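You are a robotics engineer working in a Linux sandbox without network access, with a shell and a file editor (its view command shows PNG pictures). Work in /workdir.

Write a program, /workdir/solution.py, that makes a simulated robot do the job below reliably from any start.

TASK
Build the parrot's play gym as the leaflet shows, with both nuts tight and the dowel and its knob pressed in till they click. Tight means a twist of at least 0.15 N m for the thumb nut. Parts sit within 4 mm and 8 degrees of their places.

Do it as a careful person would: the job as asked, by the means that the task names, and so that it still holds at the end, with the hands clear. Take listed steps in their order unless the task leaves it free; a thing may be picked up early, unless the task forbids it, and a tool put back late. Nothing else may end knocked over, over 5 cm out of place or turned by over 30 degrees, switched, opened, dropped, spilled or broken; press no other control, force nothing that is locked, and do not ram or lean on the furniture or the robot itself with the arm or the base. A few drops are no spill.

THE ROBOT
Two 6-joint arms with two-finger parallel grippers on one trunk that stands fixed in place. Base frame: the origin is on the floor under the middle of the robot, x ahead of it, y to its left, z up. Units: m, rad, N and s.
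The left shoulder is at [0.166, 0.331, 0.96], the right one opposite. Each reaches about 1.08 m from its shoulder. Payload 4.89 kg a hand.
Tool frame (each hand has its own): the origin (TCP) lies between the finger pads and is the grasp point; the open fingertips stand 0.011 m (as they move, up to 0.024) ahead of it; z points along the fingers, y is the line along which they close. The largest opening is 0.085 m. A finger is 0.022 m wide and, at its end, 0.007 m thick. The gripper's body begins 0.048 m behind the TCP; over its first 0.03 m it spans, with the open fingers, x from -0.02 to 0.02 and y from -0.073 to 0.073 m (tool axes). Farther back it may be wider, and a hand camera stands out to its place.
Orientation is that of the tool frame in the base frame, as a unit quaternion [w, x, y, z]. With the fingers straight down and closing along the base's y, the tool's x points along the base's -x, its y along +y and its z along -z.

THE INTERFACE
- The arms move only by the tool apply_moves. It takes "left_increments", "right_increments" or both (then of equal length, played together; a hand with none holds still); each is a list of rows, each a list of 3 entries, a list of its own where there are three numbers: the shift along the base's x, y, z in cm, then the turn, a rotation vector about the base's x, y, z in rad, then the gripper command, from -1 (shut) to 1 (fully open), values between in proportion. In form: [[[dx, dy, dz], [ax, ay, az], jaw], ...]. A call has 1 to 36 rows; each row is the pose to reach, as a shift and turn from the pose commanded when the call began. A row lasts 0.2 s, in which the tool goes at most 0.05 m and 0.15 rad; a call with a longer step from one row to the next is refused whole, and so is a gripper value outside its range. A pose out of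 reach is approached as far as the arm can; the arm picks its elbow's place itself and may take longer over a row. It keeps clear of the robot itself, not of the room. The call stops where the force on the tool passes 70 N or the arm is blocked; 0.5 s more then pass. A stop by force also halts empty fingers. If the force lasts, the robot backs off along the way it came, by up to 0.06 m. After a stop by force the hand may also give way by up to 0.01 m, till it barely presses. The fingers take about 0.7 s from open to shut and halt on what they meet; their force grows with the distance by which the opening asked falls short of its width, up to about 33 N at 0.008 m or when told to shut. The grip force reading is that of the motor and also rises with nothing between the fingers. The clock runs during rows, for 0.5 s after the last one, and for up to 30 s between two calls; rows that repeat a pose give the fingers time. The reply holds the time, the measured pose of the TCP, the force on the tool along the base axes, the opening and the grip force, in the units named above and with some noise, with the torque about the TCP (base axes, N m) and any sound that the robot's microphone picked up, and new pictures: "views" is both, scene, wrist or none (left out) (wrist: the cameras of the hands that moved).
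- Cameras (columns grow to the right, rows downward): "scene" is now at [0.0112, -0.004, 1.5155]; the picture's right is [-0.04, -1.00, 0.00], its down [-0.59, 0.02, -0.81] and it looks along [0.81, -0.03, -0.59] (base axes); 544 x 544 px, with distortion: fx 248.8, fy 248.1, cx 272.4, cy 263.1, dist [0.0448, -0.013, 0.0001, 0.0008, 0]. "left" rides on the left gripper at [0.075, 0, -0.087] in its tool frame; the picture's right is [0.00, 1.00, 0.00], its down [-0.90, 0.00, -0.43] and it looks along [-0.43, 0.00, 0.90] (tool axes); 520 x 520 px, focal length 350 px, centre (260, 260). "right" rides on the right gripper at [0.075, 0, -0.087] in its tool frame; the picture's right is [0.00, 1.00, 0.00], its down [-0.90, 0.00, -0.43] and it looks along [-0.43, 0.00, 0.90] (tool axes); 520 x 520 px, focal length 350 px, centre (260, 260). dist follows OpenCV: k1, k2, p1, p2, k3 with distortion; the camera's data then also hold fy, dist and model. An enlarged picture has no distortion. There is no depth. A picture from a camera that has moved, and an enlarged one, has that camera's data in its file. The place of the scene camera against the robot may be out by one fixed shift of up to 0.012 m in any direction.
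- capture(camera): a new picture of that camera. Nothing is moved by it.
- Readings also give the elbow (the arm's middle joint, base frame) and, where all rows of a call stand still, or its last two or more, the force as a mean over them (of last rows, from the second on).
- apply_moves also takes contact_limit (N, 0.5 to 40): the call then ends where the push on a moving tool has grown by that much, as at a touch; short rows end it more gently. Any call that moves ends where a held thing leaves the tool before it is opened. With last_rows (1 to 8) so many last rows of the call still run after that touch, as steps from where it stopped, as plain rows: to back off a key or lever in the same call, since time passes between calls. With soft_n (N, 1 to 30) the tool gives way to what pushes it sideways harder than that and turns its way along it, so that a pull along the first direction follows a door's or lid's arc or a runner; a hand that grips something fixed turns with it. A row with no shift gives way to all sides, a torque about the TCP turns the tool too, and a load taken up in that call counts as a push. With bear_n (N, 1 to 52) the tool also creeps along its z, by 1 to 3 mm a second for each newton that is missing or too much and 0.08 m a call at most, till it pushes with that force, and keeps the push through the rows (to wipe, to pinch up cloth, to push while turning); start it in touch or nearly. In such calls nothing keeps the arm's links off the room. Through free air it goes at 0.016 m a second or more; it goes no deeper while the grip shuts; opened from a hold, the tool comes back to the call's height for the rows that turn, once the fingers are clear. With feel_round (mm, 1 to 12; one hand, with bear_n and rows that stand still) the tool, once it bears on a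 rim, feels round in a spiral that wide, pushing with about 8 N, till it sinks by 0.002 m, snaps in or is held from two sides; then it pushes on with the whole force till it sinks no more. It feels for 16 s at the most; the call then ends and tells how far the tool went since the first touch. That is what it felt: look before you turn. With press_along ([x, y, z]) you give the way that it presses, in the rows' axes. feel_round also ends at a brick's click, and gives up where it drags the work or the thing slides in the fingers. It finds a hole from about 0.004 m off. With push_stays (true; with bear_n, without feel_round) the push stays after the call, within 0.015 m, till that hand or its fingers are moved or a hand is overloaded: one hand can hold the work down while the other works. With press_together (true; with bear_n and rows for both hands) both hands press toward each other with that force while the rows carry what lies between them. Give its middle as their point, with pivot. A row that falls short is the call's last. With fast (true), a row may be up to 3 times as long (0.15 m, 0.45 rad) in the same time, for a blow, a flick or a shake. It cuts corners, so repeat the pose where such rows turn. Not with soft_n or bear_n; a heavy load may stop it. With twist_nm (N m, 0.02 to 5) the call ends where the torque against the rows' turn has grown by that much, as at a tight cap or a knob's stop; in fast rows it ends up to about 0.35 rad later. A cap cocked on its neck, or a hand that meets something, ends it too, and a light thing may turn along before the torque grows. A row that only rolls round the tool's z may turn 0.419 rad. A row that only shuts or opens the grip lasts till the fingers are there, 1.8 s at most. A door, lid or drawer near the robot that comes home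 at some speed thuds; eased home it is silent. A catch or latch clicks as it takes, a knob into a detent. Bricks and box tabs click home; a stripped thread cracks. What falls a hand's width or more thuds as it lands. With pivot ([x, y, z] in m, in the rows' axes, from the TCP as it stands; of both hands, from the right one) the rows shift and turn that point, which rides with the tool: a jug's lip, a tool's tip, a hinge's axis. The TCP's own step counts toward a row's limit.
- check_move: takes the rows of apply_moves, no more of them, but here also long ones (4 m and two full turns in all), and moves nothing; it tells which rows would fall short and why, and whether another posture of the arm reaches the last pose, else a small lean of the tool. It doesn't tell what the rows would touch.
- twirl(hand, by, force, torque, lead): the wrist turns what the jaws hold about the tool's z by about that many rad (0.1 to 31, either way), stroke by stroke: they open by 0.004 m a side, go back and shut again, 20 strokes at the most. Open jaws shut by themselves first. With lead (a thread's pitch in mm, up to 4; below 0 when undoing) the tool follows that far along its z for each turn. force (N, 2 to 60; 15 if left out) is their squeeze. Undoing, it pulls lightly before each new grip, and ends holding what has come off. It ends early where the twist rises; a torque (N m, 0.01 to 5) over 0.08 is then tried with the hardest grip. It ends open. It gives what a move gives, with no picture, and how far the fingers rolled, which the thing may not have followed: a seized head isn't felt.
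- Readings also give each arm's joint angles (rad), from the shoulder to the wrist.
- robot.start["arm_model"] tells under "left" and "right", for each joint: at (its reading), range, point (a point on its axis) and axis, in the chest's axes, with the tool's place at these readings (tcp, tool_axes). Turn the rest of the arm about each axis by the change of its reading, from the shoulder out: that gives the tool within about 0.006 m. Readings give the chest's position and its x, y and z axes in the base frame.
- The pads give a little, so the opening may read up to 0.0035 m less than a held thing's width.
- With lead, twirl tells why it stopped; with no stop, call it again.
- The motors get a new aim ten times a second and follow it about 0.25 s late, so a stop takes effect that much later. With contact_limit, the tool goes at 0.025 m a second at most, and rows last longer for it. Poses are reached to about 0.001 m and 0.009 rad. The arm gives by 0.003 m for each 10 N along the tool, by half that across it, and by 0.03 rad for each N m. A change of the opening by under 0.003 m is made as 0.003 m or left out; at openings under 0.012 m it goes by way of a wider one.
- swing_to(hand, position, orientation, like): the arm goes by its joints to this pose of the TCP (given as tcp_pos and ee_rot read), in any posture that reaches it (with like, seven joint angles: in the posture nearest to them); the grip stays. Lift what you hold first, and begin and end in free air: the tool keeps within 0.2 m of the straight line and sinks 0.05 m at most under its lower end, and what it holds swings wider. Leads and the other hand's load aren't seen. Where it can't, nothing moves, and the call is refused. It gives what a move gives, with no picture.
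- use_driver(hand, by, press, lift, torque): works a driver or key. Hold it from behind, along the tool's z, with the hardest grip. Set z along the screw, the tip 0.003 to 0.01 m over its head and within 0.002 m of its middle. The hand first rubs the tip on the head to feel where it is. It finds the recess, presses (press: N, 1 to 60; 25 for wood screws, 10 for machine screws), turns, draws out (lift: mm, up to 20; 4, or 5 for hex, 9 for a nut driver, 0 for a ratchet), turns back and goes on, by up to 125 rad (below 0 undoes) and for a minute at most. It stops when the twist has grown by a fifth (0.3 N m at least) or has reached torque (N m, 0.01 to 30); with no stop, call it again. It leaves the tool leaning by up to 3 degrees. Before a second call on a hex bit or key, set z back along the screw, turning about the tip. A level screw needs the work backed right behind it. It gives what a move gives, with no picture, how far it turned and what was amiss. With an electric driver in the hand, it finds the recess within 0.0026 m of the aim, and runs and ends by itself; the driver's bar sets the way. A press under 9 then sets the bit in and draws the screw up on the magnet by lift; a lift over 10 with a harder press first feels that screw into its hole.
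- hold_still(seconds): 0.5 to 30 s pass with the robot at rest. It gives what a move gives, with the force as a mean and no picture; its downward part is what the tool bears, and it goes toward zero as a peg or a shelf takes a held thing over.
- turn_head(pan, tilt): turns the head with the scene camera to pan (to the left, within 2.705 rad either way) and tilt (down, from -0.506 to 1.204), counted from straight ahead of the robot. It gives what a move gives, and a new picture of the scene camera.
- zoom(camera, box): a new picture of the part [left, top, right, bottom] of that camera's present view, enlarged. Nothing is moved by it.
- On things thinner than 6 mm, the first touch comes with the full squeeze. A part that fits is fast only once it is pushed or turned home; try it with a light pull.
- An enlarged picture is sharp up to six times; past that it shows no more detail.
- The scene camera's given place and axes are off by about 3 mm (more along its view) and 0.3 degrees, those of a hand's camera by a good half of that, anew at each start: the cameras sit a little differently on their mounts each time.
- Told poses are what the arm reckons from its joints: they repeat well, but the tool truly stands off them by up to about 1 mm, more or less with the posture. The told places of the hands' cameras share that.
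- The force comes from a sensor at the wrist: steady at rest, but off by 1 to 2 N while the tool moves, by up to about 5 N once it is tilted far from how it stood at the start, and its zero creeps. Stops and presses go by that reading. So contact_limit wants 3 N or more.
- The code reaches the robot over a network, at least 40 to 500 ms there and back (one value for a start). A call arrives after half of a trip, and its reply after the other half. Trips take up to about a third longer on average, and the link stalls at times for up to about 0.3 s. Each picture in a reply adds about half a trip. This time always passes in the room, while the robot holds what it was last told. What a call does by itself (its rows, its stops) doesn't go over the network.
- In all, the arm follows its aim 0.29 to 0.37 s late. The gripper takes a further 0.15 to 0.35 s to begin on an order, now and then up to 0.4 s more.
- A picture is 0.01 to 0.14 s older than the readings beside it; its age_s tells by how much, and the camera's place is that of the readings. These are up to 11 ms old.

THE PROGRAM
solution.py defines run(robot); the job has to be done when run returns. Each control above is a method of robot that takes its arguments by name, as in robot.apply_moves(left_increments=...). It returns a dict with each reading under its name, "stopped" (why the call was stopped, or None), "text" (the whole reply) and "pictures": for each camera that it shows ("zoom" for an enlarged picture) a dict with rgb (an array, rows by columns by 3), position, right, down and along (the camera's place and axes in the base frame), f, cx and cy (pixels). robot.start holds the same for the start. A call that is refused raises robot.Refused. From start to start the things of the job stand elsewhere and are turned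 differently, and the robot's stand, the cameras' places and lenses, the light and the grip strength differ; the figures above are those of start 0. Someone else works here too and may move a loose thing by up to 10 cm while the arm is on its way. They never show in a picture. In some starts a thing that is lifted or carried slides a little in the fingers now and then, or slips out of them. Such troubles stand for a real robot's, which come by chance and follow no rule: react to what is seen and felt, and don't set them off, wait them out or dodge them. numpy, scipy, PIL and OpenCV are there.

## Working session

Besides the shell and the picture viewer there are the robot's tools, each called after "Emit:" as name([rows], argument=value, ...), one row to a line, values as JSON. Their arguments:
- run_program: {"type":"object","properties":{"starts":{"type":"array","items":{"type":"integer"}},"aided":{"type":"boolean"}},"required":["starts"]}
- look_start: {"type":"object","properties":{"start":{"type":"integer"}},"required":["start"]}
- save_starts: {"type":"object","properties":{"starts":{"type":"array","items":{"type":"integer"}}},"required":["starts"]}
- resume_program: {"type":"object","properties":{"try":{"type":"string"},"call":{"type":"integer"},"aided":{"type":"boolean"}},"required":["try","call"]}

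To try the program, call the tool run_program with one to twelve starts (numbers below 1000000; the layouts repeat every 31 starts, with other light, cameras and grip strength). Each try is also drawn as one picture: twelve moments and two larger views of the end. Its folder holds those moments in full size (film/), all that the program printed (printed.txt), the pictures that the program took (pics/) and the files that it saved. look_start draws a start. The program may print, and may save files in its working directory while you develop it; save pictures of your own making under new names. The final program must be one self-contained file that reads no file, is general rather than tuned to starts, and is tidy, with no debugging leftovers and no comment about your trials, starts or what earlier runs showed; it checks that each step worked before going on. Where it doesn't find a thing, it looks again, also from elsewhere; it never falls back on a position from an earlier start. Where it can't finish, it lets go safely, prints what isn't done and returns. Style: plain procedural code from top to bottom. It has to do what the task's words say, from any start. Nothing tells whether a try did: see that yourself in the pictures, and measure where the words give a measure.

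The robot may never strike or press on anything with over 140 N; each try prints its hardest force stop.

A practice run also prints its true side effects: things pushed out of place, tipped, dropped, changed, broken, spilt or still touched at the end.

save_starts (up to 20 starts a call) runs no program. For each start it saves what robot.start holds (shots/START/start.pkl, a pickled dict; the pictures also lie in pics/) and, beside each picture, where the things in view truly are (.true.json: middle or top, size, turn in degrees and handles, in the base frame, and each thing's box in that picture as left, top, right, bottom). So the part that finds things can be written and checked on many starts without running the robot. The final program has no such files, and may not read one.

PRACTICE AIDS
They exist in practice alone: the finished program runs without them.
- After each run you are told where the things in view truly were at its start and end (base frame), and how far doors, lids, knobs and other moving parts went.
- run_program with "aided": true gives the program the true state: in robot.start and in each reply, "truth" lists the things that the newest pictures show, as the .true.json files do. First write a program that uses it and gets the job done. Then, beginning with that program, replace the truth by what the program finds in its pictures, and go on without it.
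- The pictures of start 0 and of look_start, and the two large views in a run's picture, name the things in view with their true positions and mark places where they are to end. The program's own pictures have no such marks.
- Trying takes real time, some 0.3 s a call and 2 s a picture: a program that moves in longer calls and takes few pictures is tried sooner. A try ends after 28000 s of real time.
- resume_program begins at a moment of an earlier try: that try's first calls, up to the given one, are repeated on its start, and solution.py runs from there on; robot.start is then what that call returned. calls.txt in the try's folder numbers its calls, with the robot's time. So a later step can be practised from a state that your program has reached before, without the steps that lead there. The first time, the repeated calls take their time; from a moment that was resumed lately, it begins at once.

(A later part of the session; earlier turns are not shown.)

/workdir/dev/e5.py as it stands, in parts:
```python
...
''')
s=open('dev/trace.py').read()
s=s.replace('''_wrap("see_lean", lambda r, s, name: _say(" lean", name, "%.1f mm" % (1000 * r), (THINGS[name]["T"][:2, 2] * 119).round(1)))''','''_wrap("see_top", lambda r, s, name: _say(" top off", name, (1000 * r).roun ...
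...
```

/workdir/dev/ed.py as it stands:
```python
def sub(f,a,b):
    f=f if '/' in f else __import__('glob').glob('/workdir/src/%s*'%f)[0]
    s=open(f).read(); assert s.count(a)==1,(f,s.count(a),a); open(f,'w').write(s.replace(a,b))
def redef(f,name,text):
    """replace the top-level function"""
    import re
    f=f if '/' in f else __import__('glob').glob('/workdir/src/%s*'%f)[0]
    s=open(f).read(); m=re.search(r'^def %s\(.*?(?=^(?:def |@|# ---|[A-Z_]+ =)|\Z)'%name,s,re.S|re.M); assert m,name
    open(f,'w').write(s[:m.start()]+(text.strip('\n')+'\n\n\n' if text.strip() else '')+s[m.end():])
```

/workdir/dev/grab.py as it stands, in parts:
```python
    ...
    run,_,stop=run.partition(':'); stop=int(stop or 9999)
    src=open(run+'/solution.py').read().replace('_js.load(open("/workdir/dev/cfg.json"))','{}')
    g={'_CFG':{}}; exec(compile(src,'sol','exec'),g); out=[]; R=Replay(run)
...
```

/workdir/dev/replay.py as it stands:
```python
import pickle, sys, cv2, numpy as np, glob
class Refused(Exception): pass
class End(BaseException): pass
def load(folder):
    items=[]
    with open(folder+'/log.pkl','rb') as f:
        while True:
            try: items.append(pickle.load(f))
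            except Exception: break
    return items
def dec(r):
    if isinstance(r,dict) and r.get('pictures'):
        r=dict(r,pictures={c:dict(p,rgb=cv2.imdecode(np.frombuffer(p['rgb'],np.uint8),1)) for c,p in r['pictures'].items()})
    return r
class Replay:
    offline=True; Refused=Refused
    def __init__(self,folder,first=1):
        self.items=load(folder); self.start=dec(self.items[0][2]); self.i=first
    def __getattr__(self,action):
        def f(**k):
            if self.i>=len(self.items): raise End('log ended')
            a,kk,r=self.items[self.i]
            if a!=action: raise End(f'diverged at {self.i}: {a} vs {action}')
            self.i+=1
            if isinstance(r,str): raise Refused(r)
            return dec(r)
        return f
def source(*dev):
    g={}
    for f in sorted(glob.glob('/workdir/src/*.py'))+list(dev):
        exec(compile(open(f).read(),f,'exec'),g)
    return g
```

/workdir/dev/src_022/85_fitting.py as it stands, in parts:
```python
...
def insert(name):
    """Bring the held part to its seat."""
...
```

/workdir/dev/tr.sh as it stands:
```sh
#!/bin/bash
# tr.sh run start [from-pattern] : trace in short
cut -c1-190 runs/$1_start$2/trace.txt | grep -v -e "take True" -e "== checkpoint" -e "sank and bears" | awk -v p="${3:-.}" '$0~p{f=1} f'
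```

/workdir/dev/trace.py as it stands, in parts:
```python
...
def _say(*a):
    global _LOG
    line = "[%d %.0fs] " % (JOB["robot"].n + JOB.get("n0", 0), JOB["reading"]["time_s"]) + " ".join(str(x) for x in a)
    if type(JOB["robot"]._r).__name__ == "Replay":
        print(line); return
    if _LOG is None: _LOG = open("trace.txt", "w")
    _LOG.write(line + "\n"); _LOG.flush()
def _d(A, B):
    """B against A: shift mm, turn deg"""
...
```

```bash
cd /workdir; for s in 3 10 13; do echo '{"drop": {"*": 0.4}, "seed": 11}' > runs/024_start$s/cfg_used.json; done
python - <<'E'
import sys; sys.path.insert(0,'dev')
from ed import *
sub('dev/grab.py',""".replace('_js.load(open("/workdir/dev/cfg.json"))','{}')""",""".replace('_js.load(open("/workdir/dev/cfg.json"))',open(run+'/cfg_used.json').read() if glob.glob(run+'/cfg_used.json') else '{}')""")
sub('dev/trace.py','''    if _LOG is None: _LOG = open("trace.txt", "w")
''','''    if _LOG is None:
        _LOG = open("trace.txt", "w"); open("cfg_used.json", "w").write(_js.dumps(_CFG))
''')
E
export OMP_NUM_THREADS=1; nohup python dev/grab.py runs/024_start13 > /tmp/g13.txt 2>&1 &
nohup python dev/grab.py runs/024_start10 runs/024_start3 > /tmp/g10.txt 2>&1 &
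dev/tr.sh 024 10 | grep -v -e "in hand" -e "stock" -e "sight.*True" -e "lower short" -e " mate " -e "base True" | cut -c1-165 | head -75
```

```text
[25 67s] cameras True ERR(0.6 -0.4 1.1 t0)
[33 67s] plan right post left c1.9 t30 a-7 undr s0.645 -> t30 a-2 undr s0.776  grip [ -4.  -0. 144.] (0s)
[47 135s]  inspect right post True 0.94 (rival 0.88) d(0.5 0.2 0.2 | -0.1 -0.1 0.3) ERR(-0.1 -1.3 1.6 t0)
[51 141s] plan left post left c1.3 t20 a-7 undr s0.757 -> t20 a-2 undr s0.702  grip [ -2.   0. 145.] (0s)
[58 162s]   text: heard: thud
[58 162s] DROP left post row 10 of 13 (907 196 889 y-2 l0)
[59 164s] MISHAP in play the left post has slipped out of the fingers
[65 178s]  confirm scene ['(963 237 752 y-2 l90)'] -> (962 236 752 y-2 l90) 0.80 flat ['0.80']
[65 178s]  locate left post True (962 236 752 y-2 l90) None ERR(0.3 -0.8 0.6 t90)
[65 178s] plan left post None
[65 178s] plan SHIFT left post None
[65 178s] plan ASKEW left post None
[71 202s]  drag False F[-2.5  2.   1. ] T[-0.11 -0.11 -0.27] o53.2
[74 206s]  drawn near d(47.0 -18.8 0.0 | 0.0 0.0 -0.5) ERR(0.8 -1.2 1.1 t0) 0.943
[74 206s] plan left post None
[74 206s] plan SHIFT left post None
[74 206s] plan ASKEW left post None
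[74 206s] MISHAP in fetch there is no grip for the left post
[80 227s]  confirm scene ['(963 237 752 y-2 l90)', '(963 237 752 y-2 l90)'] -> (962 236 752 y-2 l90) 0.96 flat ['0.95', '0.96']
[80 227s]  locate left post True (962 236 752 y-2 l90) None ERR(0.2 -0.6 0.6 t90)
[80 227s] plan left post None
[80 227s] plan SHIFT left post None
[80 227s] plan ASKEW left post None
[80 227s] MISHAP in fetch there is no grip for the left post
[86 252s]  confirm scene ['(963 237 752 y-2 l90)', '(963 237 752 y-2 l90)'] -> (962 236 752 y-2 l90) 0.93 flat ['0.93', '0.92']
[86 252s]  locate left post True (962 236 752 y-2 l90) None ERR(0.3 -0.8 0.6 t90)
[86 252s] plan left post None
[86 252s] plan SHIFT left post None
[86 252s] plan ASKEW left post None
[86 252s] MISHAP in fetch there is no grip for the left post
[92 277s]  confirm scene ['(963 237 752 y-2 l90)', '(963 237 752 y-2 l90)'] -> (962 236 752 y-2 l90) 0.94 flat ['0.94', '0.94']
[92 277s]  locate left post True (962 236 752 y-2 l90) None ERR(0.1 -0.5 0.6 t90)
[92 277s] plan left post None
[92 277s] plan SHIFT left post None
[92 277s] plan ASKEW left post None
[92 277s] MISHAP in fetch there is no grip for the left post
[98 301s]  confirm scene ['(963 237 752 y-2 l90)', '(963 237 752 y-2 l90)'] -> (962 236 752 y-2 l90) 0.94 flat ['0.94', '0.93']
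[98 301s]  locate left post True (962 236 752 y-2 l90) None ERR(0.3 -0.8 0.6 t90)
[98 301s] plan left post None
[98 301s] plan SHIFT left post None
[98 301s] plan ASKEW left post None
[98 301s] MISHAP in fetch there is no grip for the left post
[104 327s]  confirm scene ['(963 237 752 y-2 l90)', '(963 237 752 y-2 l90)'] -> (962 236 752 y-2 l90) 0.92 flat ['0.92', '0.92']
[104 327s]  locate left post True (962 236 752 y-2 l90) None ERR(0.1 -0.9 0.6 t90)
[104 327s] plan left post left c7.6 t20 a-2 undr s0.793 -> t20 a-90 undr s0.599 STAGE(650.0 80.0 751.6 y-90.0 l90.0) grip [-19.   0. 139.] (4s)
[117 367s] plan left post left c3.4 t40 a90 over s0.714 -> t50 a-2 undr s0.656  grip [-18.   0.  66.] (0s)
[131 397s]  bear 10 {} d(0.1 -0.2 0.0 | -0.1 -0.3 -0.0) F[-3.8  2.3  9.5] T[-0.08  0.25 -0.18] o22.0 short 16.3
[132 401s]   text: the left tool went since the first touch: [-0.0012, 0.0002, -0.0158]
[132 401s]  bear 12 {'feel_round': 4} d(-1.4 0.1 -15.8 | 0.1 -1.6 0.1) F[0.7 2.  1.4] T[-0.13  0.04 -0.17] o22.0 short 1.0
[135 405s]  inspect left post True 0.97 (rival 0.97) d(0.5 -0.2 0.6 | -0.2 -0.2 -0.0) ERR(0.1 -1.1 1.6 t0)
[139 410s] plan perch left c4.2 t0 a0 undr s0.671 -> t0 a0 undr s0.728 STAGE(811.7 57.0 765.6 y87.9 l0.0) grip [ 0.  0. 30.] (1s)
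[152 441s] plan perch left c2.5 t24 a63 undr s0.677 -> t24 a-27 undr s0.759  grip [-3. 61. 16.] (0s)
[166 471s]  inspect perch True 0.84 (rival 0.35) d(-0.1 -0.0 0.6 | 0.3 -0.1 -0.0) ERR(0.2 0.1 0.6 t0)
[170 477s] plan left nut left c3.7 t20 a-33 undr s0.772 -> t20 a13 undr s0.771  grip [-5. -1. 30.] (0s)
[172 485s]  sight left nut False d(0.0 0.0 0.0 | 0.0 0.0 0.0) true?
[172 485s] MISHAP in take the left nut is not where it was
[178 498s]  confirm scene ['(748 -375 749 y-3 l0)', '(747 -374 755 y158 l90)', '(753 -377 749 y-2 l180)'] -> (747 -375 749 y-3 l0) 0.96 flat ['0.96', '0.54', '0.62']
[178 498s]  locate left nut True (747 -375 749 y-3 l0) None true?
[178 498s] plan left nut left c5.8 t40 a-48 undr s0.800 -> t40 a28 undr s0.730  grip [-9. -5. 31.] (1s)
[186 525s]   text: heard: thud
[186 525s] DROP left nut row 15 of 19 (954 177 978 y-2 l0)
[187 527s] MISHAP in play the left nut has slipped out of the fingers
[193 540s]  confirm scene ['(889 145 774 y4 l0)', '(894 146 774 y6 l180)', '(887 147 780 y-134 l90)'] -> (893 147 774 y6 l180) 0.94 flat ['0.80', '0.94', '0.53']
[193 540s]  locate left nut True (893 147 774 y6 l180) None true?
[193 540s] plan left nut right c13.4 t50 a21 undr s0.744 -> t40 a-120 over s0.768 STAGE(679.2 -67.6 754.6 y-120.0 l90.0) grip [-14.   0. -10.] (7s)
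[207 583s] plan left nut left c6.3 t30 a60 over s0.712 -> t60 a28 undr s0.704  grip [-13.  -8.  26.] (2s)
[222 624s]   twist drop 0.04
[227 637s]   twist drop -0.02
[232 649s]   twist drop -0.01
[237 662s]   twist drop 0.10
[242 674s]   twist drop 0.04
[247 687s]   twist drop 0.00
[252 699s]   twist drop -0.05
[257 712s]   twist drop -0.01
[262 724s]   twist drop 0.00
```

```bash
cd /workdir; ls; ls runs | tail -20; cat /tmp/g13.txt | tail -5; cat /tmp/g10.txt | tail -5; wc -l src/*.py; ps aux | grep python | head
```

```text
dev
pics
runs
shots
solution.py
src
start0
018_start1
018_start2
018_start3
018_start4
018_start6
018_start8
019_start4
019_start9
020_start15
020_start4
020_start9
021_start6
022_start15
022_start4
022_start9
023_start0
023_start9
024_start10
024_start13
024_start3
    g={'_CFG':{}}; exec(compile(src,'sol','exec'),g); out=[]; R=Replay(run)
                        ~~~~~~~^^^^^^^^^^^^^^^^^^
  File "sol", line 2309
    if "_CFG" not in globals() else _CFG
IndentationError: unexpected indent
    g={'_CFG':{}}; exec(compile(src,'sol','exec'),g); out=[]; R=Replay(run)
                        ~~~~~~~^^^^^^^^^^^^^^^^^^
  File "sol", line 2309
    if "_CFG" not in globals() else _CFG
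IndentationError: unexpected indent
    44 src/00_head.py
   174 src/10_geometry.py
    93 src/20_parts.py
    69 src/25_kit.py
   183 src/30_vision.py
   276 src/40_motion.py
   192 src/50_finding.py
   196 src/60_survey.py
   247 src/70_planning.py
   283 src/75_looking.py
   176 src/80_handling.py
   189 src/85_fitting.py
   155 src/90_job.py
  2277 total
agent     8390  0.0  0.0   4320  2680 ?        S    22:37   0:00 grep python
```

```bash
cd /workdir; cat src/75_looking.py
```

```text
# ---------------------------------------------------------------- looking again

def sight(view, name):
    """Measure a thing anew about where it is believed to stand; False if it isn't there."""
    thing = THINGS[name]
    T, score = fit_near(name, thing["T"], view)
    if score < FOUND or farthest(thing["shape"], T, thing["T"]) > 0.004 and score < SURE:
        return False
    if thing["on"] == "rack":
        settle("rack", shifted(THINGS["rack"]["T"], (T - thing["T"])[:3, 3]))
    thing["T"] = T
    return True


def vantage(hand, points, suits):
    """Tool poses from which the hand's camera has the points in sight, along a line that suits; best first."""
    others, found, target = solids(), [], (points.min(0) + points.max(0)) / 2
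    distance = 0.2 + 0.7 * np.linalg.norm(points - target, axis=1).max()
    for yaw, pitch, farther in itertools.product(range(-180, 180, 30), (-45, -25, 0, 20, 45), (0, 0.1)):
        T = viewpoint(hand, target, distance + farther, yaw, pitch)
        view = lens(hand, T)
        cost = pose_costs(hand, T, 0.0) + abs(pitch + 25) / 25 + 10 * farther
        if cost < np.inf and suits(unit(target - view["T"][:3, 3])):
            found.append((cost + 12 * (1 - in_sight(view, points[::1 + len(points) // 40], others).mean()), T))
    return (T for _, T in sorted(found, key=lambda pair: pair[0])
            if hand_room(hand, T, FULL_OPENING, others, 0.025) >= 0.025)


def look_at(points, suits=np.any):
    """A hand's picture of some points, or None if neither hand can get one."""
    for hand in sorted(HANDS, key=lambda hand: (hand == "left") != (points[:, 1].mean() > 0)):
        for T in itertools.islice(vantage(hand, points, suits), 3) if held_by(hand) is None else ():
            park(other(hand))
            if route(hand, T):
                travel(hand, T)
                return look(hand, points, 0.06)
    return None


def look_round():
    """The head's pictures of the table with both arms out of the way, marked where they differ from the kept ones."""
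    for hand in HANDS:
        park(hand)
    tiles = list(table_tiles())
    for view, before in zip(tiles, JOB["tiles"]):
        change = np.log((blurred(view, 1)[0] + 6) / (blurred(before, 1)[0] + 6))
        changed = (np.abs(change - np.median(change, (0, 1))).max(2) > 0.09).astype(np.uint8)
        changed = cv2.morphologyEx(changed, cv2.MORPH_OPEN, np.ones((2, 2)))
        view["changed"] = cv2.morphologyEx(changed, cv2.MORPH_CLOSE, np.ones((13, 13))) > 0
    return tiles


def hidden_places(name):
    """Places on the table to search from above: first the last known one, then what the head can't see."""
    low, high = JOB["table outline"].min(0) + 0.05, JOB["table outline"].max(0) - 0.05
    spots = box(np.arange(low[0], min(high[0], 1.16), 0.02), np.arange(low[1], high[1], 0.02), [0])
    spots[:, 2] = level_under(spots) + 0.012
    others = solids([name])
    spots = spots[[all(near_depth(shape, T, spot[None], MM) > 0 for shape, T, _ in others) for spot in spots]]
    worth = np.where(in_sight(lens("scene"), spots, others), 0.03, 1.0)
    if THINGS[name]["last"] is not None:
        worth *= 1 + 20 * np.exp(-np.linalg.norm(spots[:, :2] - THINGS[name]["last"][:2, 3], axis=1) / 0.08)
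    near = np.linalg.norm(spots[:, None, :2] - spots[:, :2], axis=2) < 0.11
    for _ in range(14):
        best = (near @ worth).argmax()
        yield spots[near[best]]
        worth[near[best]] *= 0.01


def usual_places(name):
    """Where a lost part may be without lying loose: where it was, at its seat or in the rack."""
    thing = THINGS[name]
    if thing["last"] is None:
        return []
    period = KINDS[thing["kind"]]["rests"][0][1] if "dowel" in thing["mates"] else 0
    return ([thing["last"]] + [seat_pose(name, thing["stop"]) @ spin(Z, yaw) for yaw in np.arange(0, period or 1, 15)]
            + ([rack_pose(name)] if name in RACK_PLACES else []))


def confirm(name, guesses, first):
    """Check poses found in one view against a second view; the two together tell how high and how tipped it lies."""
    shape, others = THINGS[name]["shape"], solids([name])
    middle = apply(guesses[0], shape["middle"])
    ray = unit(middle - first["T"][:3, 3])
    second = look_at(apply(guesses[0], shape["skin"]), lambda sight_line: sight_line @ ray < 0.85)
    if second is None:
        return None, 0.0

    def level_fit(guess):
        T, score = fit_near(name, guess, second)
        U, first_score = fit_near(name, T, first)
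        allowed = 0.004 if first["camera"] == "scene" else 0.002
        return T, np.sqrt(score * first_score) + 0.07 - 40 * max(0.0, farthest(shape, T, U) - allowed)

    def free_fit(guess):
        T = refine(shape, guess, [first, second], MOVES, others, reaches=(5, 3, 2, 1.2, 0.7))[0]
        scores = [likeness(name, T, view, MOVES, [0.3 * MM] * 3 + [0.002] * 3)[1] for view in (first, second)]
        return T, np.sqrt(np.prod(scores)) * (apply(T, shape["cloud"])[:, 2].min() > JOB["table"] - 0.003)

    fits = [level_fit(T) for T in guesses]
    for T in guesses:
        length = T[:3, (shape["high"] - shape["low"]).argmax()]
        across = unit(np.cross(ray, length))
        tipped = [turned(turned(T, length * roll, middle), across * tip, middle)
                  for tip in np.arange(-0.7, 0.7, 0.005 / shape["size"]) for roll in (0, -0.35, 0.35)]
        shifts, spans = np.c_[[ray, length, across], np.zeros((3, 3))], (0.06, 0.2 * shape["size"], 0.003)
        fits += [free_fit(U) for U in search(shape, tipped, second, shifts, spans, 2 * MM, others, 4)]
    return likeliest(fits)


def locate(name, tiles):
    """Search for a part in the head's pictures, then from above with the hands' cameras; False if it isn't found."""
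    thing = THINGS[name]
    thing.update(last=thing["last"] if thing["T"] is None else thing["T"], T=None, on=None, done=False, doubt=False,
                 sought=True)
    middle = thing["shape"]["middle"]
    for views in itertools.chain([tiles], ([look_at(place)] for place in hidden_places(name))):
        finds = [(*fit, view) for view in views if view
                 for fit in find_in(view, name) + [likeness(name, T, view) for T in usual_places(name)]]
        finds = sorted((find for find in finds if find[1] > 0.5 * FOUND), key=lambda find: -find[1])
        for _ in range(3):
            if not finds:
                break
            best, _, view = finds[0]
            close = [np.linalg.norm(apply(T, middle) - apply(best, middle)) < 0.04 for T, _, _ in finds]
            T, score = confirm(name, [find[0] for find, near in zip(finds, close) if near and find[2] is view][:3], view)
            if score > FOUND + 0.1:
                racked = name in RACK_PLACES and lean(T) < 5 and np.linalg.norm((T - rack_pose(name))[:3, 3]) < 0.008
                thing.update(T=T, sought=False, on="rack" if racked else "base" if over_seat(name, T) else None)
                return True
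            finds = [find for find, near in zip(finds, close) if not near]
    return False


def locate_board(name):
    """Find the base or the rack again, with all that stands on it, within a shove of where it was."""
    board = THINGS[name]
    riders = [part for part in ORDER if THINGS[part]["on"] == name and not THINGS[part]["hand"]]
    shape = loaded(name, {part: inverse(board["T"]) @ THINGS[part]["T"] for part in riders})
    view, others = look("scene", apply(board["T"], shape["cloud"]), 0.12), solids([name, *riders])
    shoves = np.arange(-0.1, 0.11, 0.05)
    guesses = [shifted(board["T"] @ spin(Z, yaw), shove) for yaw in range(-35, 36, 7) for shove in box(shoves, shoves, [0])]
    starts = search(shape, guesses, view, FLAT_MOVES, (0.026, 0.026, shape["size"] / 16), 3 * MM, others, 8)
    T, share = likeliest([refine(shape, T, [view], FLAT_MOVES, others, reaches=(5, 3, 2, 1.2, 0.7))[:2] for T in starts])
    if share < 0.5 and (riders or name == "base"):
        raise Mishap(f"the {name} is not to be seen")
    if share >= 0.5 and farthest(shape, T, board["T"]) > 0.005:
        settle(name, T)
    board["doubt"] = False


def has_moved(name, tiles):
    """Whether the head's pictures have changed where the thing stood, and no longer show it there."""
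    thing = THINGS[name]
    view, pixels = max(((view, outline(thing["shape"], thing["T"], view, solids([name]))["pixels"]) for view in tiles),
                       key=lambda pair: len(pair[1]))
    if len(pixels) < 15 or view["changed"][tuple(pixels.astype(int).T[::-1])].mean() < 0.3:
        return False
    T, score = fit_near(name, thing["T"], view)
    return score < (SURE if name in BOARDS else FOUND) or farthest(thing["shape"], T, thing["T"]) > 0.008


def knocked_out(name, tiles):
    """Whether a part that was built in is plainly seen lying elsewhere."""
    if THINGS[name]["kind"] not in ("rung", "cup") or not has_moved(name, tiles):
        return False
    T, score = likeliest([fit for view in tiles for fit in find_in(view, name)])
    return score > SURE and np.linalg.norm((T - THINGS[name]["T"])[:2, 3]) > 0.04


def take_stock():
    """Look round, and find anew whatever is missing, in doubt or no longer where it was; returns the pictures."""
    tiles = look_round()
    for name in BOARDS:
        if THINGS[name]["doubt"] or has_moved(name, tiles):
            locate_board(name)
    for name in ORDER:
        thing = THINGS[name]
        if thing["done"]:
            thing["doubt"] = knocked_out(name, tiles)
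        elif thing["T"] is not None and not (thing["hand"] or thing["on"] or thing["doubt"]):
            thing["doubt"] = has_moved(name, tiles)
    for name in ORDER:
        if THINGS[name]["doubt"] or THINGS[name]["T"] is None and not THINGS[name]["sought"]:
            locate(name, tiles)
    return tiles


# ---------------------------------------------------------------- measuring at the seat

def fit_in_hand(view, name):
    """See how the part sits between the pads: as it was taken, slid down, or swung round as well."""
    thing, others = THINGS[name], solids()
    shape, start, closing = thing["shape"], view["tool"] @ thing["in_hand"], view["tool"][:3, 1]
    up = unit(Z - closing * closing[2])
    moves = np.kron(np.eye(2), [np.cross(closing, up), up, closing])[[0, 1, 5, 2, 3, 4]]

    def best_fit(guesses, trust, doubt):
        fits = [(start, 0.0)]
        for T, share, count in (refine(shape, guess, [view], moves, others, trust) for guess in guesses):
            shift = apply(T @ inverse(thing["in_hand"]), 0 * Z) - view["tool"][:3, 3]
            aside, rise = np.linalg.norm(shift - up * (shift @ up)), max(0.0, shift @ up)
            fits.append((T, share * count / (count + 5) - doubt - 20 * aside - 50 * rise))
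        return likeliest(fits)

    near = [start] + search(shape, [start], view, moves[[0, 3]], (0.003, 0.0015), 0.5 * MM, others)
    lowered = [shifted(start, -up * drop) for drop in np.arange(0.002, 0.032, 0.0025)]
    fits = [best_fit(near, (1.2 * MM, 0.2 * MM, 0.003, 0.7 * MM, 0.003, 0.003), 0.0),
            best_fit(lowered, (0.5 * MM, 2 * MM, 0.002, 0.7 * MM, 0.003, 0.003), 0.06)]
    if likeliest(fits)[1] < 0.6:
        swung = [turned(T, closing * angle, view["tool"][:3, 3])
                 for T in [start] + lowered[1::3] for angle in np.radians(np.arange(-45, 46, 3))]
        fits.append(best_fit(search(shape, swung, view, moves[:2], (0.006, 0.004), MM, others, 8),
                             (4 * MM, 4 * MM, 0.05, 0.7 * MM, 0.02, 0.02), 0.15))
    T = likeliest(fits)[0]
    thing.update(T=T, in_hand=inverse(view["tool"]) @ T)


def fit_base(view, held=()):
    """Measure the base anew if enough of it is in the view; False if it isn't where it was."""
    base, others = THINGS["base"], solids(["base"]) + list(held)
    starts = [base["T"]] + search(base["shape"], [base["T"]], view, FLAT_MOVES, (0.009, 0.009, 0.004), 1.5 * MM, others)
    fits = [refine(base["shape"], T, [view], FLAT_MOVES, others, (3 * MM, 3 * MM, 0.01), (4, 2.5, 1.5, 0.8, 0.5))
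            for T in starts]
    T, share, count = max(fits, key=lambda fit: fit[1] + 0.05 * (fit is fits[0]))
    if count >= 60 and share > 0.5:
        settle("base", T)
    base["doubt"] = count >= 60 and share <= 0.5
    return not base["doubt"]


def fit_mate(view, name, held=(), span=0.0):
    """Measure how a built-in part stands and leans across the line of sight; its middle may be a span off."""
    thing, others = THINGS[name], solids([name]) + list(held)
    shape, foot = thing["shape"], thing["T"][:3, 3]
    across = unit(np.cross(Z, foot - view["T"][:3, 3]))
    axis = np.cross(across, Z)
    moves = np.array([[*np.cross(foot - apply(thing["T"], shape["middle"]), axis), *axis], [*across, 0, 0, 0]])
    starts = [turned(thing["T"], axis * off / shape["size"], foot) for off in np.arange(-span, span + 0.1 * MM, MM)]
    T, share, count = max((refine(shape, T, [view], moves, others, (0.008, 0.6 * MM), (3, 1.5, 1, 0.7, 0.5)) for T in starts),
                          key=lambda fit: fit[1] - 5 * farthest(shape, fit[0], thing["T"]))
    if count >= 20 and share > 0.35:
        thing["T"] = T


def see_top(name):
    """Measure the leaning dowel from two sides, or its knob from above; returns how far the top stands off its place."""
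    thing = THINGS[name]
    points, top = apply(thing["T"], thing["shape"]["skin"]), thing["shape"]["high"] * Z
    if name == "dowel":
        views = [look_at(points, lambda ray: abs(ray @ way) < 0.3 and ray[2] > -0.8) for way in (Y, X)]
        for view in filter(None, views * 2):
            fit_base(view)
            fit_mate(view, name, span=0.004)
    else:
        view = look_at(points, lambda ray: ray[2] < -0.9)
        if view and fit_base(view):
            sight(view, name)
    return (apply(thing["T"], top) - apply(THINGS["base"]["T"] @ thing["seat"], top)) * [1, 1, 0]


def over_seat(name, T):
    """Whether the part, at this pose, is at its seat or on the way into it."""
    offset = (T - seat_pose(name))[:3, 3]
    return lean(T) < 10 and np.linalg.norm(offset[:2]) < 0.005 and offset[2] < THINGS[name]["entry"] + 0.004


def inspect(view, name):
    """Measure how a part sits at its seat; True if it is home, False if it is askew or isn't there."""
    thing = THINGS[name]
    fit_base(view)
    seat, trust = seat_pose(name), (0.7 * MM, 0.7 * MM, 2 * MM, 0.02, 0.02, 0.03)
    fits = [likeness(name, shifted(seat, Z * height), view, MOVES, trust)
            for height in np.arange(0, thing["entry"] + 0.006, 0.003)]
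    T, score = max(fits, key=lambda fit: fit[1] + 0.05 * (fit is fits[0]))
    if score < FOUND:
        thing.update(last=seat, T=None, on=None)
        return False
    home = abs(T[2, 3] - seat[2, 3]) < 2.8 * MM and np.linalg.norm(turn_between(T, seat)) < np.radians(6)
    thing.update(T=seat if home else T, on="base")
    return home
```

```bash
cd /workdir; cat dev/grab.py; cat dev/g.py; cat dev/t_steps.py; cat dev/tr.sh
```

```text
"""grab.py run... : replay with the run's own program and keep the state before each measuring step"""
import sys,copy,re; sys.path.insert(0,'dev')
from replay import *
for run in sys.argv[1:]:
    run,_,stop=run.partition(':'); stop=int(stop or 9999)
    src=open(run+'/solution.py').read().replace('_js.load(open("/workdir/dev/cfg.json"))',open(run+'/cfg_used.json').read() if glob.glob(run+'/cfg_used.json') else '{}')
    g={'_CFG':{}}; exec(compile(src,'sol','exec'),g); out=[]; R=Replay(run)
    g['_say']=lambda *a: None
    def hook(fn):
        f=g[fn]
        def h(*a,**k):
            if R.i>stop: raise End('enough')
            name=next((x for x in a if isinstance(x,str) and x in g['THINGS']),None)
            rec=dict(fn=fn,name=name,n=R.i-1,things={n:{k:v for k,v in t.items() if k!='shape' or n=='leaflet'} for n,t in g['THINGS'].items()},
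                     job={k:copy.deepcopy(g['JOB'].get(k)) for k in ('correction','table','table tint','table outline','right end','mount','truth')},args=[x for x in a if isinstance(x,(str,np.ndarray))])
            out.append(rec); r=f(*a,**k); rec['result']=r if isinstance(r,(bool,np.bool_)) else None
            rec['after']=name and g['THINGS'][name]['T']
            return r
        g[fn]=h
    for fn in ('sight','fit_in_hand','inspect','fit_mate','fit_base','travel'):
        if fn in g: hook(fn)
    try: g['run'](R)
    except End as e: print(run,e)
    pickle.dump(out,open(run+'/grab.pkl','wb')); print(run,R.i,len(R.items),len(out),flush=True)
import sys,copy; sys.path.insert(0,'dev')
from replay import *
np.set_printoptions(precision=2, suppress=True, linewidth=170)
RUNS=['020_start4','020_start9','020_start15','018_start2','018_start3','018_start4','018_start6','018_start8','017_start5','017_start7']
def cases(fn,runs=RUNS,name=None,g=None):
    g=g or source()
    for run in runs:
        recs=[r for r in pickle.load(open(f'runs/{run}/grab.pkl','rb')) if r['fn']==fn and (name is None or r['name'] and name in r['name'])]
        if not recs: continue
        it=load('runs/'+run)
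        class R: start=dec(it[0][2])
        g['set_up'](R)
        g['it']=it
        for r in recs:
            setup(g,r,it)
            yield run,g,r,(view(g,it,r['n']) if it[r['n']][0] in ('capture','zoom') else None)
def setup(g,r,it):
    TH=g['THINGS']
    for n,t in r['things'].items():
        t=dict(t)
        if n!='leaflet': t['shape']=g['shapes']()[t['kind']]
        TH[n]=dict(TH.get(n,{}),**t)
    g['JOB'].update(copy.deepcopy(r['job']))
    g['JOB']['reading']=next(x for a,k,x in it[r['n']::-1] if isinstance(x,dict) and 'left_tcp_pos' in x)
def view(g,it,i):
    g['JOB']['reading']=next(r for a,k,r in it[i::-1] if isinstance(r,dict) and 'left_tcp_pos' in r)
    return g['as_view'](it[i][1]['camera'],list(dec(it[i][2])['pictures'].values())[0])
def d(g,A,B): return "(%4.1f %4.1f %4.1f|%4.1f %4.1f %4.1f)" % (*((B[:3, 3] - A[:3, 3]) * 1000), *np.degrees(g['turn_between'](A, B)))
def overlay(g,view,items,box=None,k=3,others=()):
    im=cv2.resize(view['rgb'][...,::-1].copy(),None,fx=k,fy=k,interpolation=cv2.INTER_CUBIC)
    for (shape,T),col in zip(items,[(255,0,255),(0,255,255),(255,255,0),(0,0,255)]*5):
        for p in g['outline'](shape,T,view,others)['pixels']: cv2.circle(im,tuple(np.round((p*k+(k-1)/2)*16).astype(int)),14,col,-1,cv2.LINE_AA,4)
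    if view['camera']!='scene': im=im[::-1,::-1]
    if box: x,y,w,h=box; im=im[y*k:(y+h)*k,x*k:(x+w)*k]
    return im.copy()
_run0, _build_in0 = run, build_in
def set_up(robot): _set_up0(robot)
_GROUPS = [ORDER[:5], ORDER[5:11], ORDER[11:18], ORDER[18:19], ORDER[19:]]
def build_in(name):
    if name == _CFG.get("until"): return False
    if name in _CFG.get("skip", []):
        ORDER.remove(name); return True
    if _build_in0(name): return True
    _say("GAVE UP", name); _save(name); print("gave up", name)
    if not _CFG.get("drop"): return False
    if THINGS[name]["hand"]: put_aside(name)
    group = next(g for g in _GROUPS if name in g)
    for n in group[group.index(name):]:
        if n in ORDER: ORDER.remove(n)
    return True
def run(robot):
    try:
        _run0(_Rec(robot))
    except Exception:
        print(_tb.format_exc()[-600:])
globals().update(_CFG.get("set", {}))
#!/bin/bash
# tr.sh run start [from-pattern] : trace in short
cut -c1-190 runs/$1_start$2/trace.txt | grep -v -e "take True" -e "== checkpoint" -e "sank and bears" | awk -v p="${3:-.}" '$0~p{f=1} f'
```

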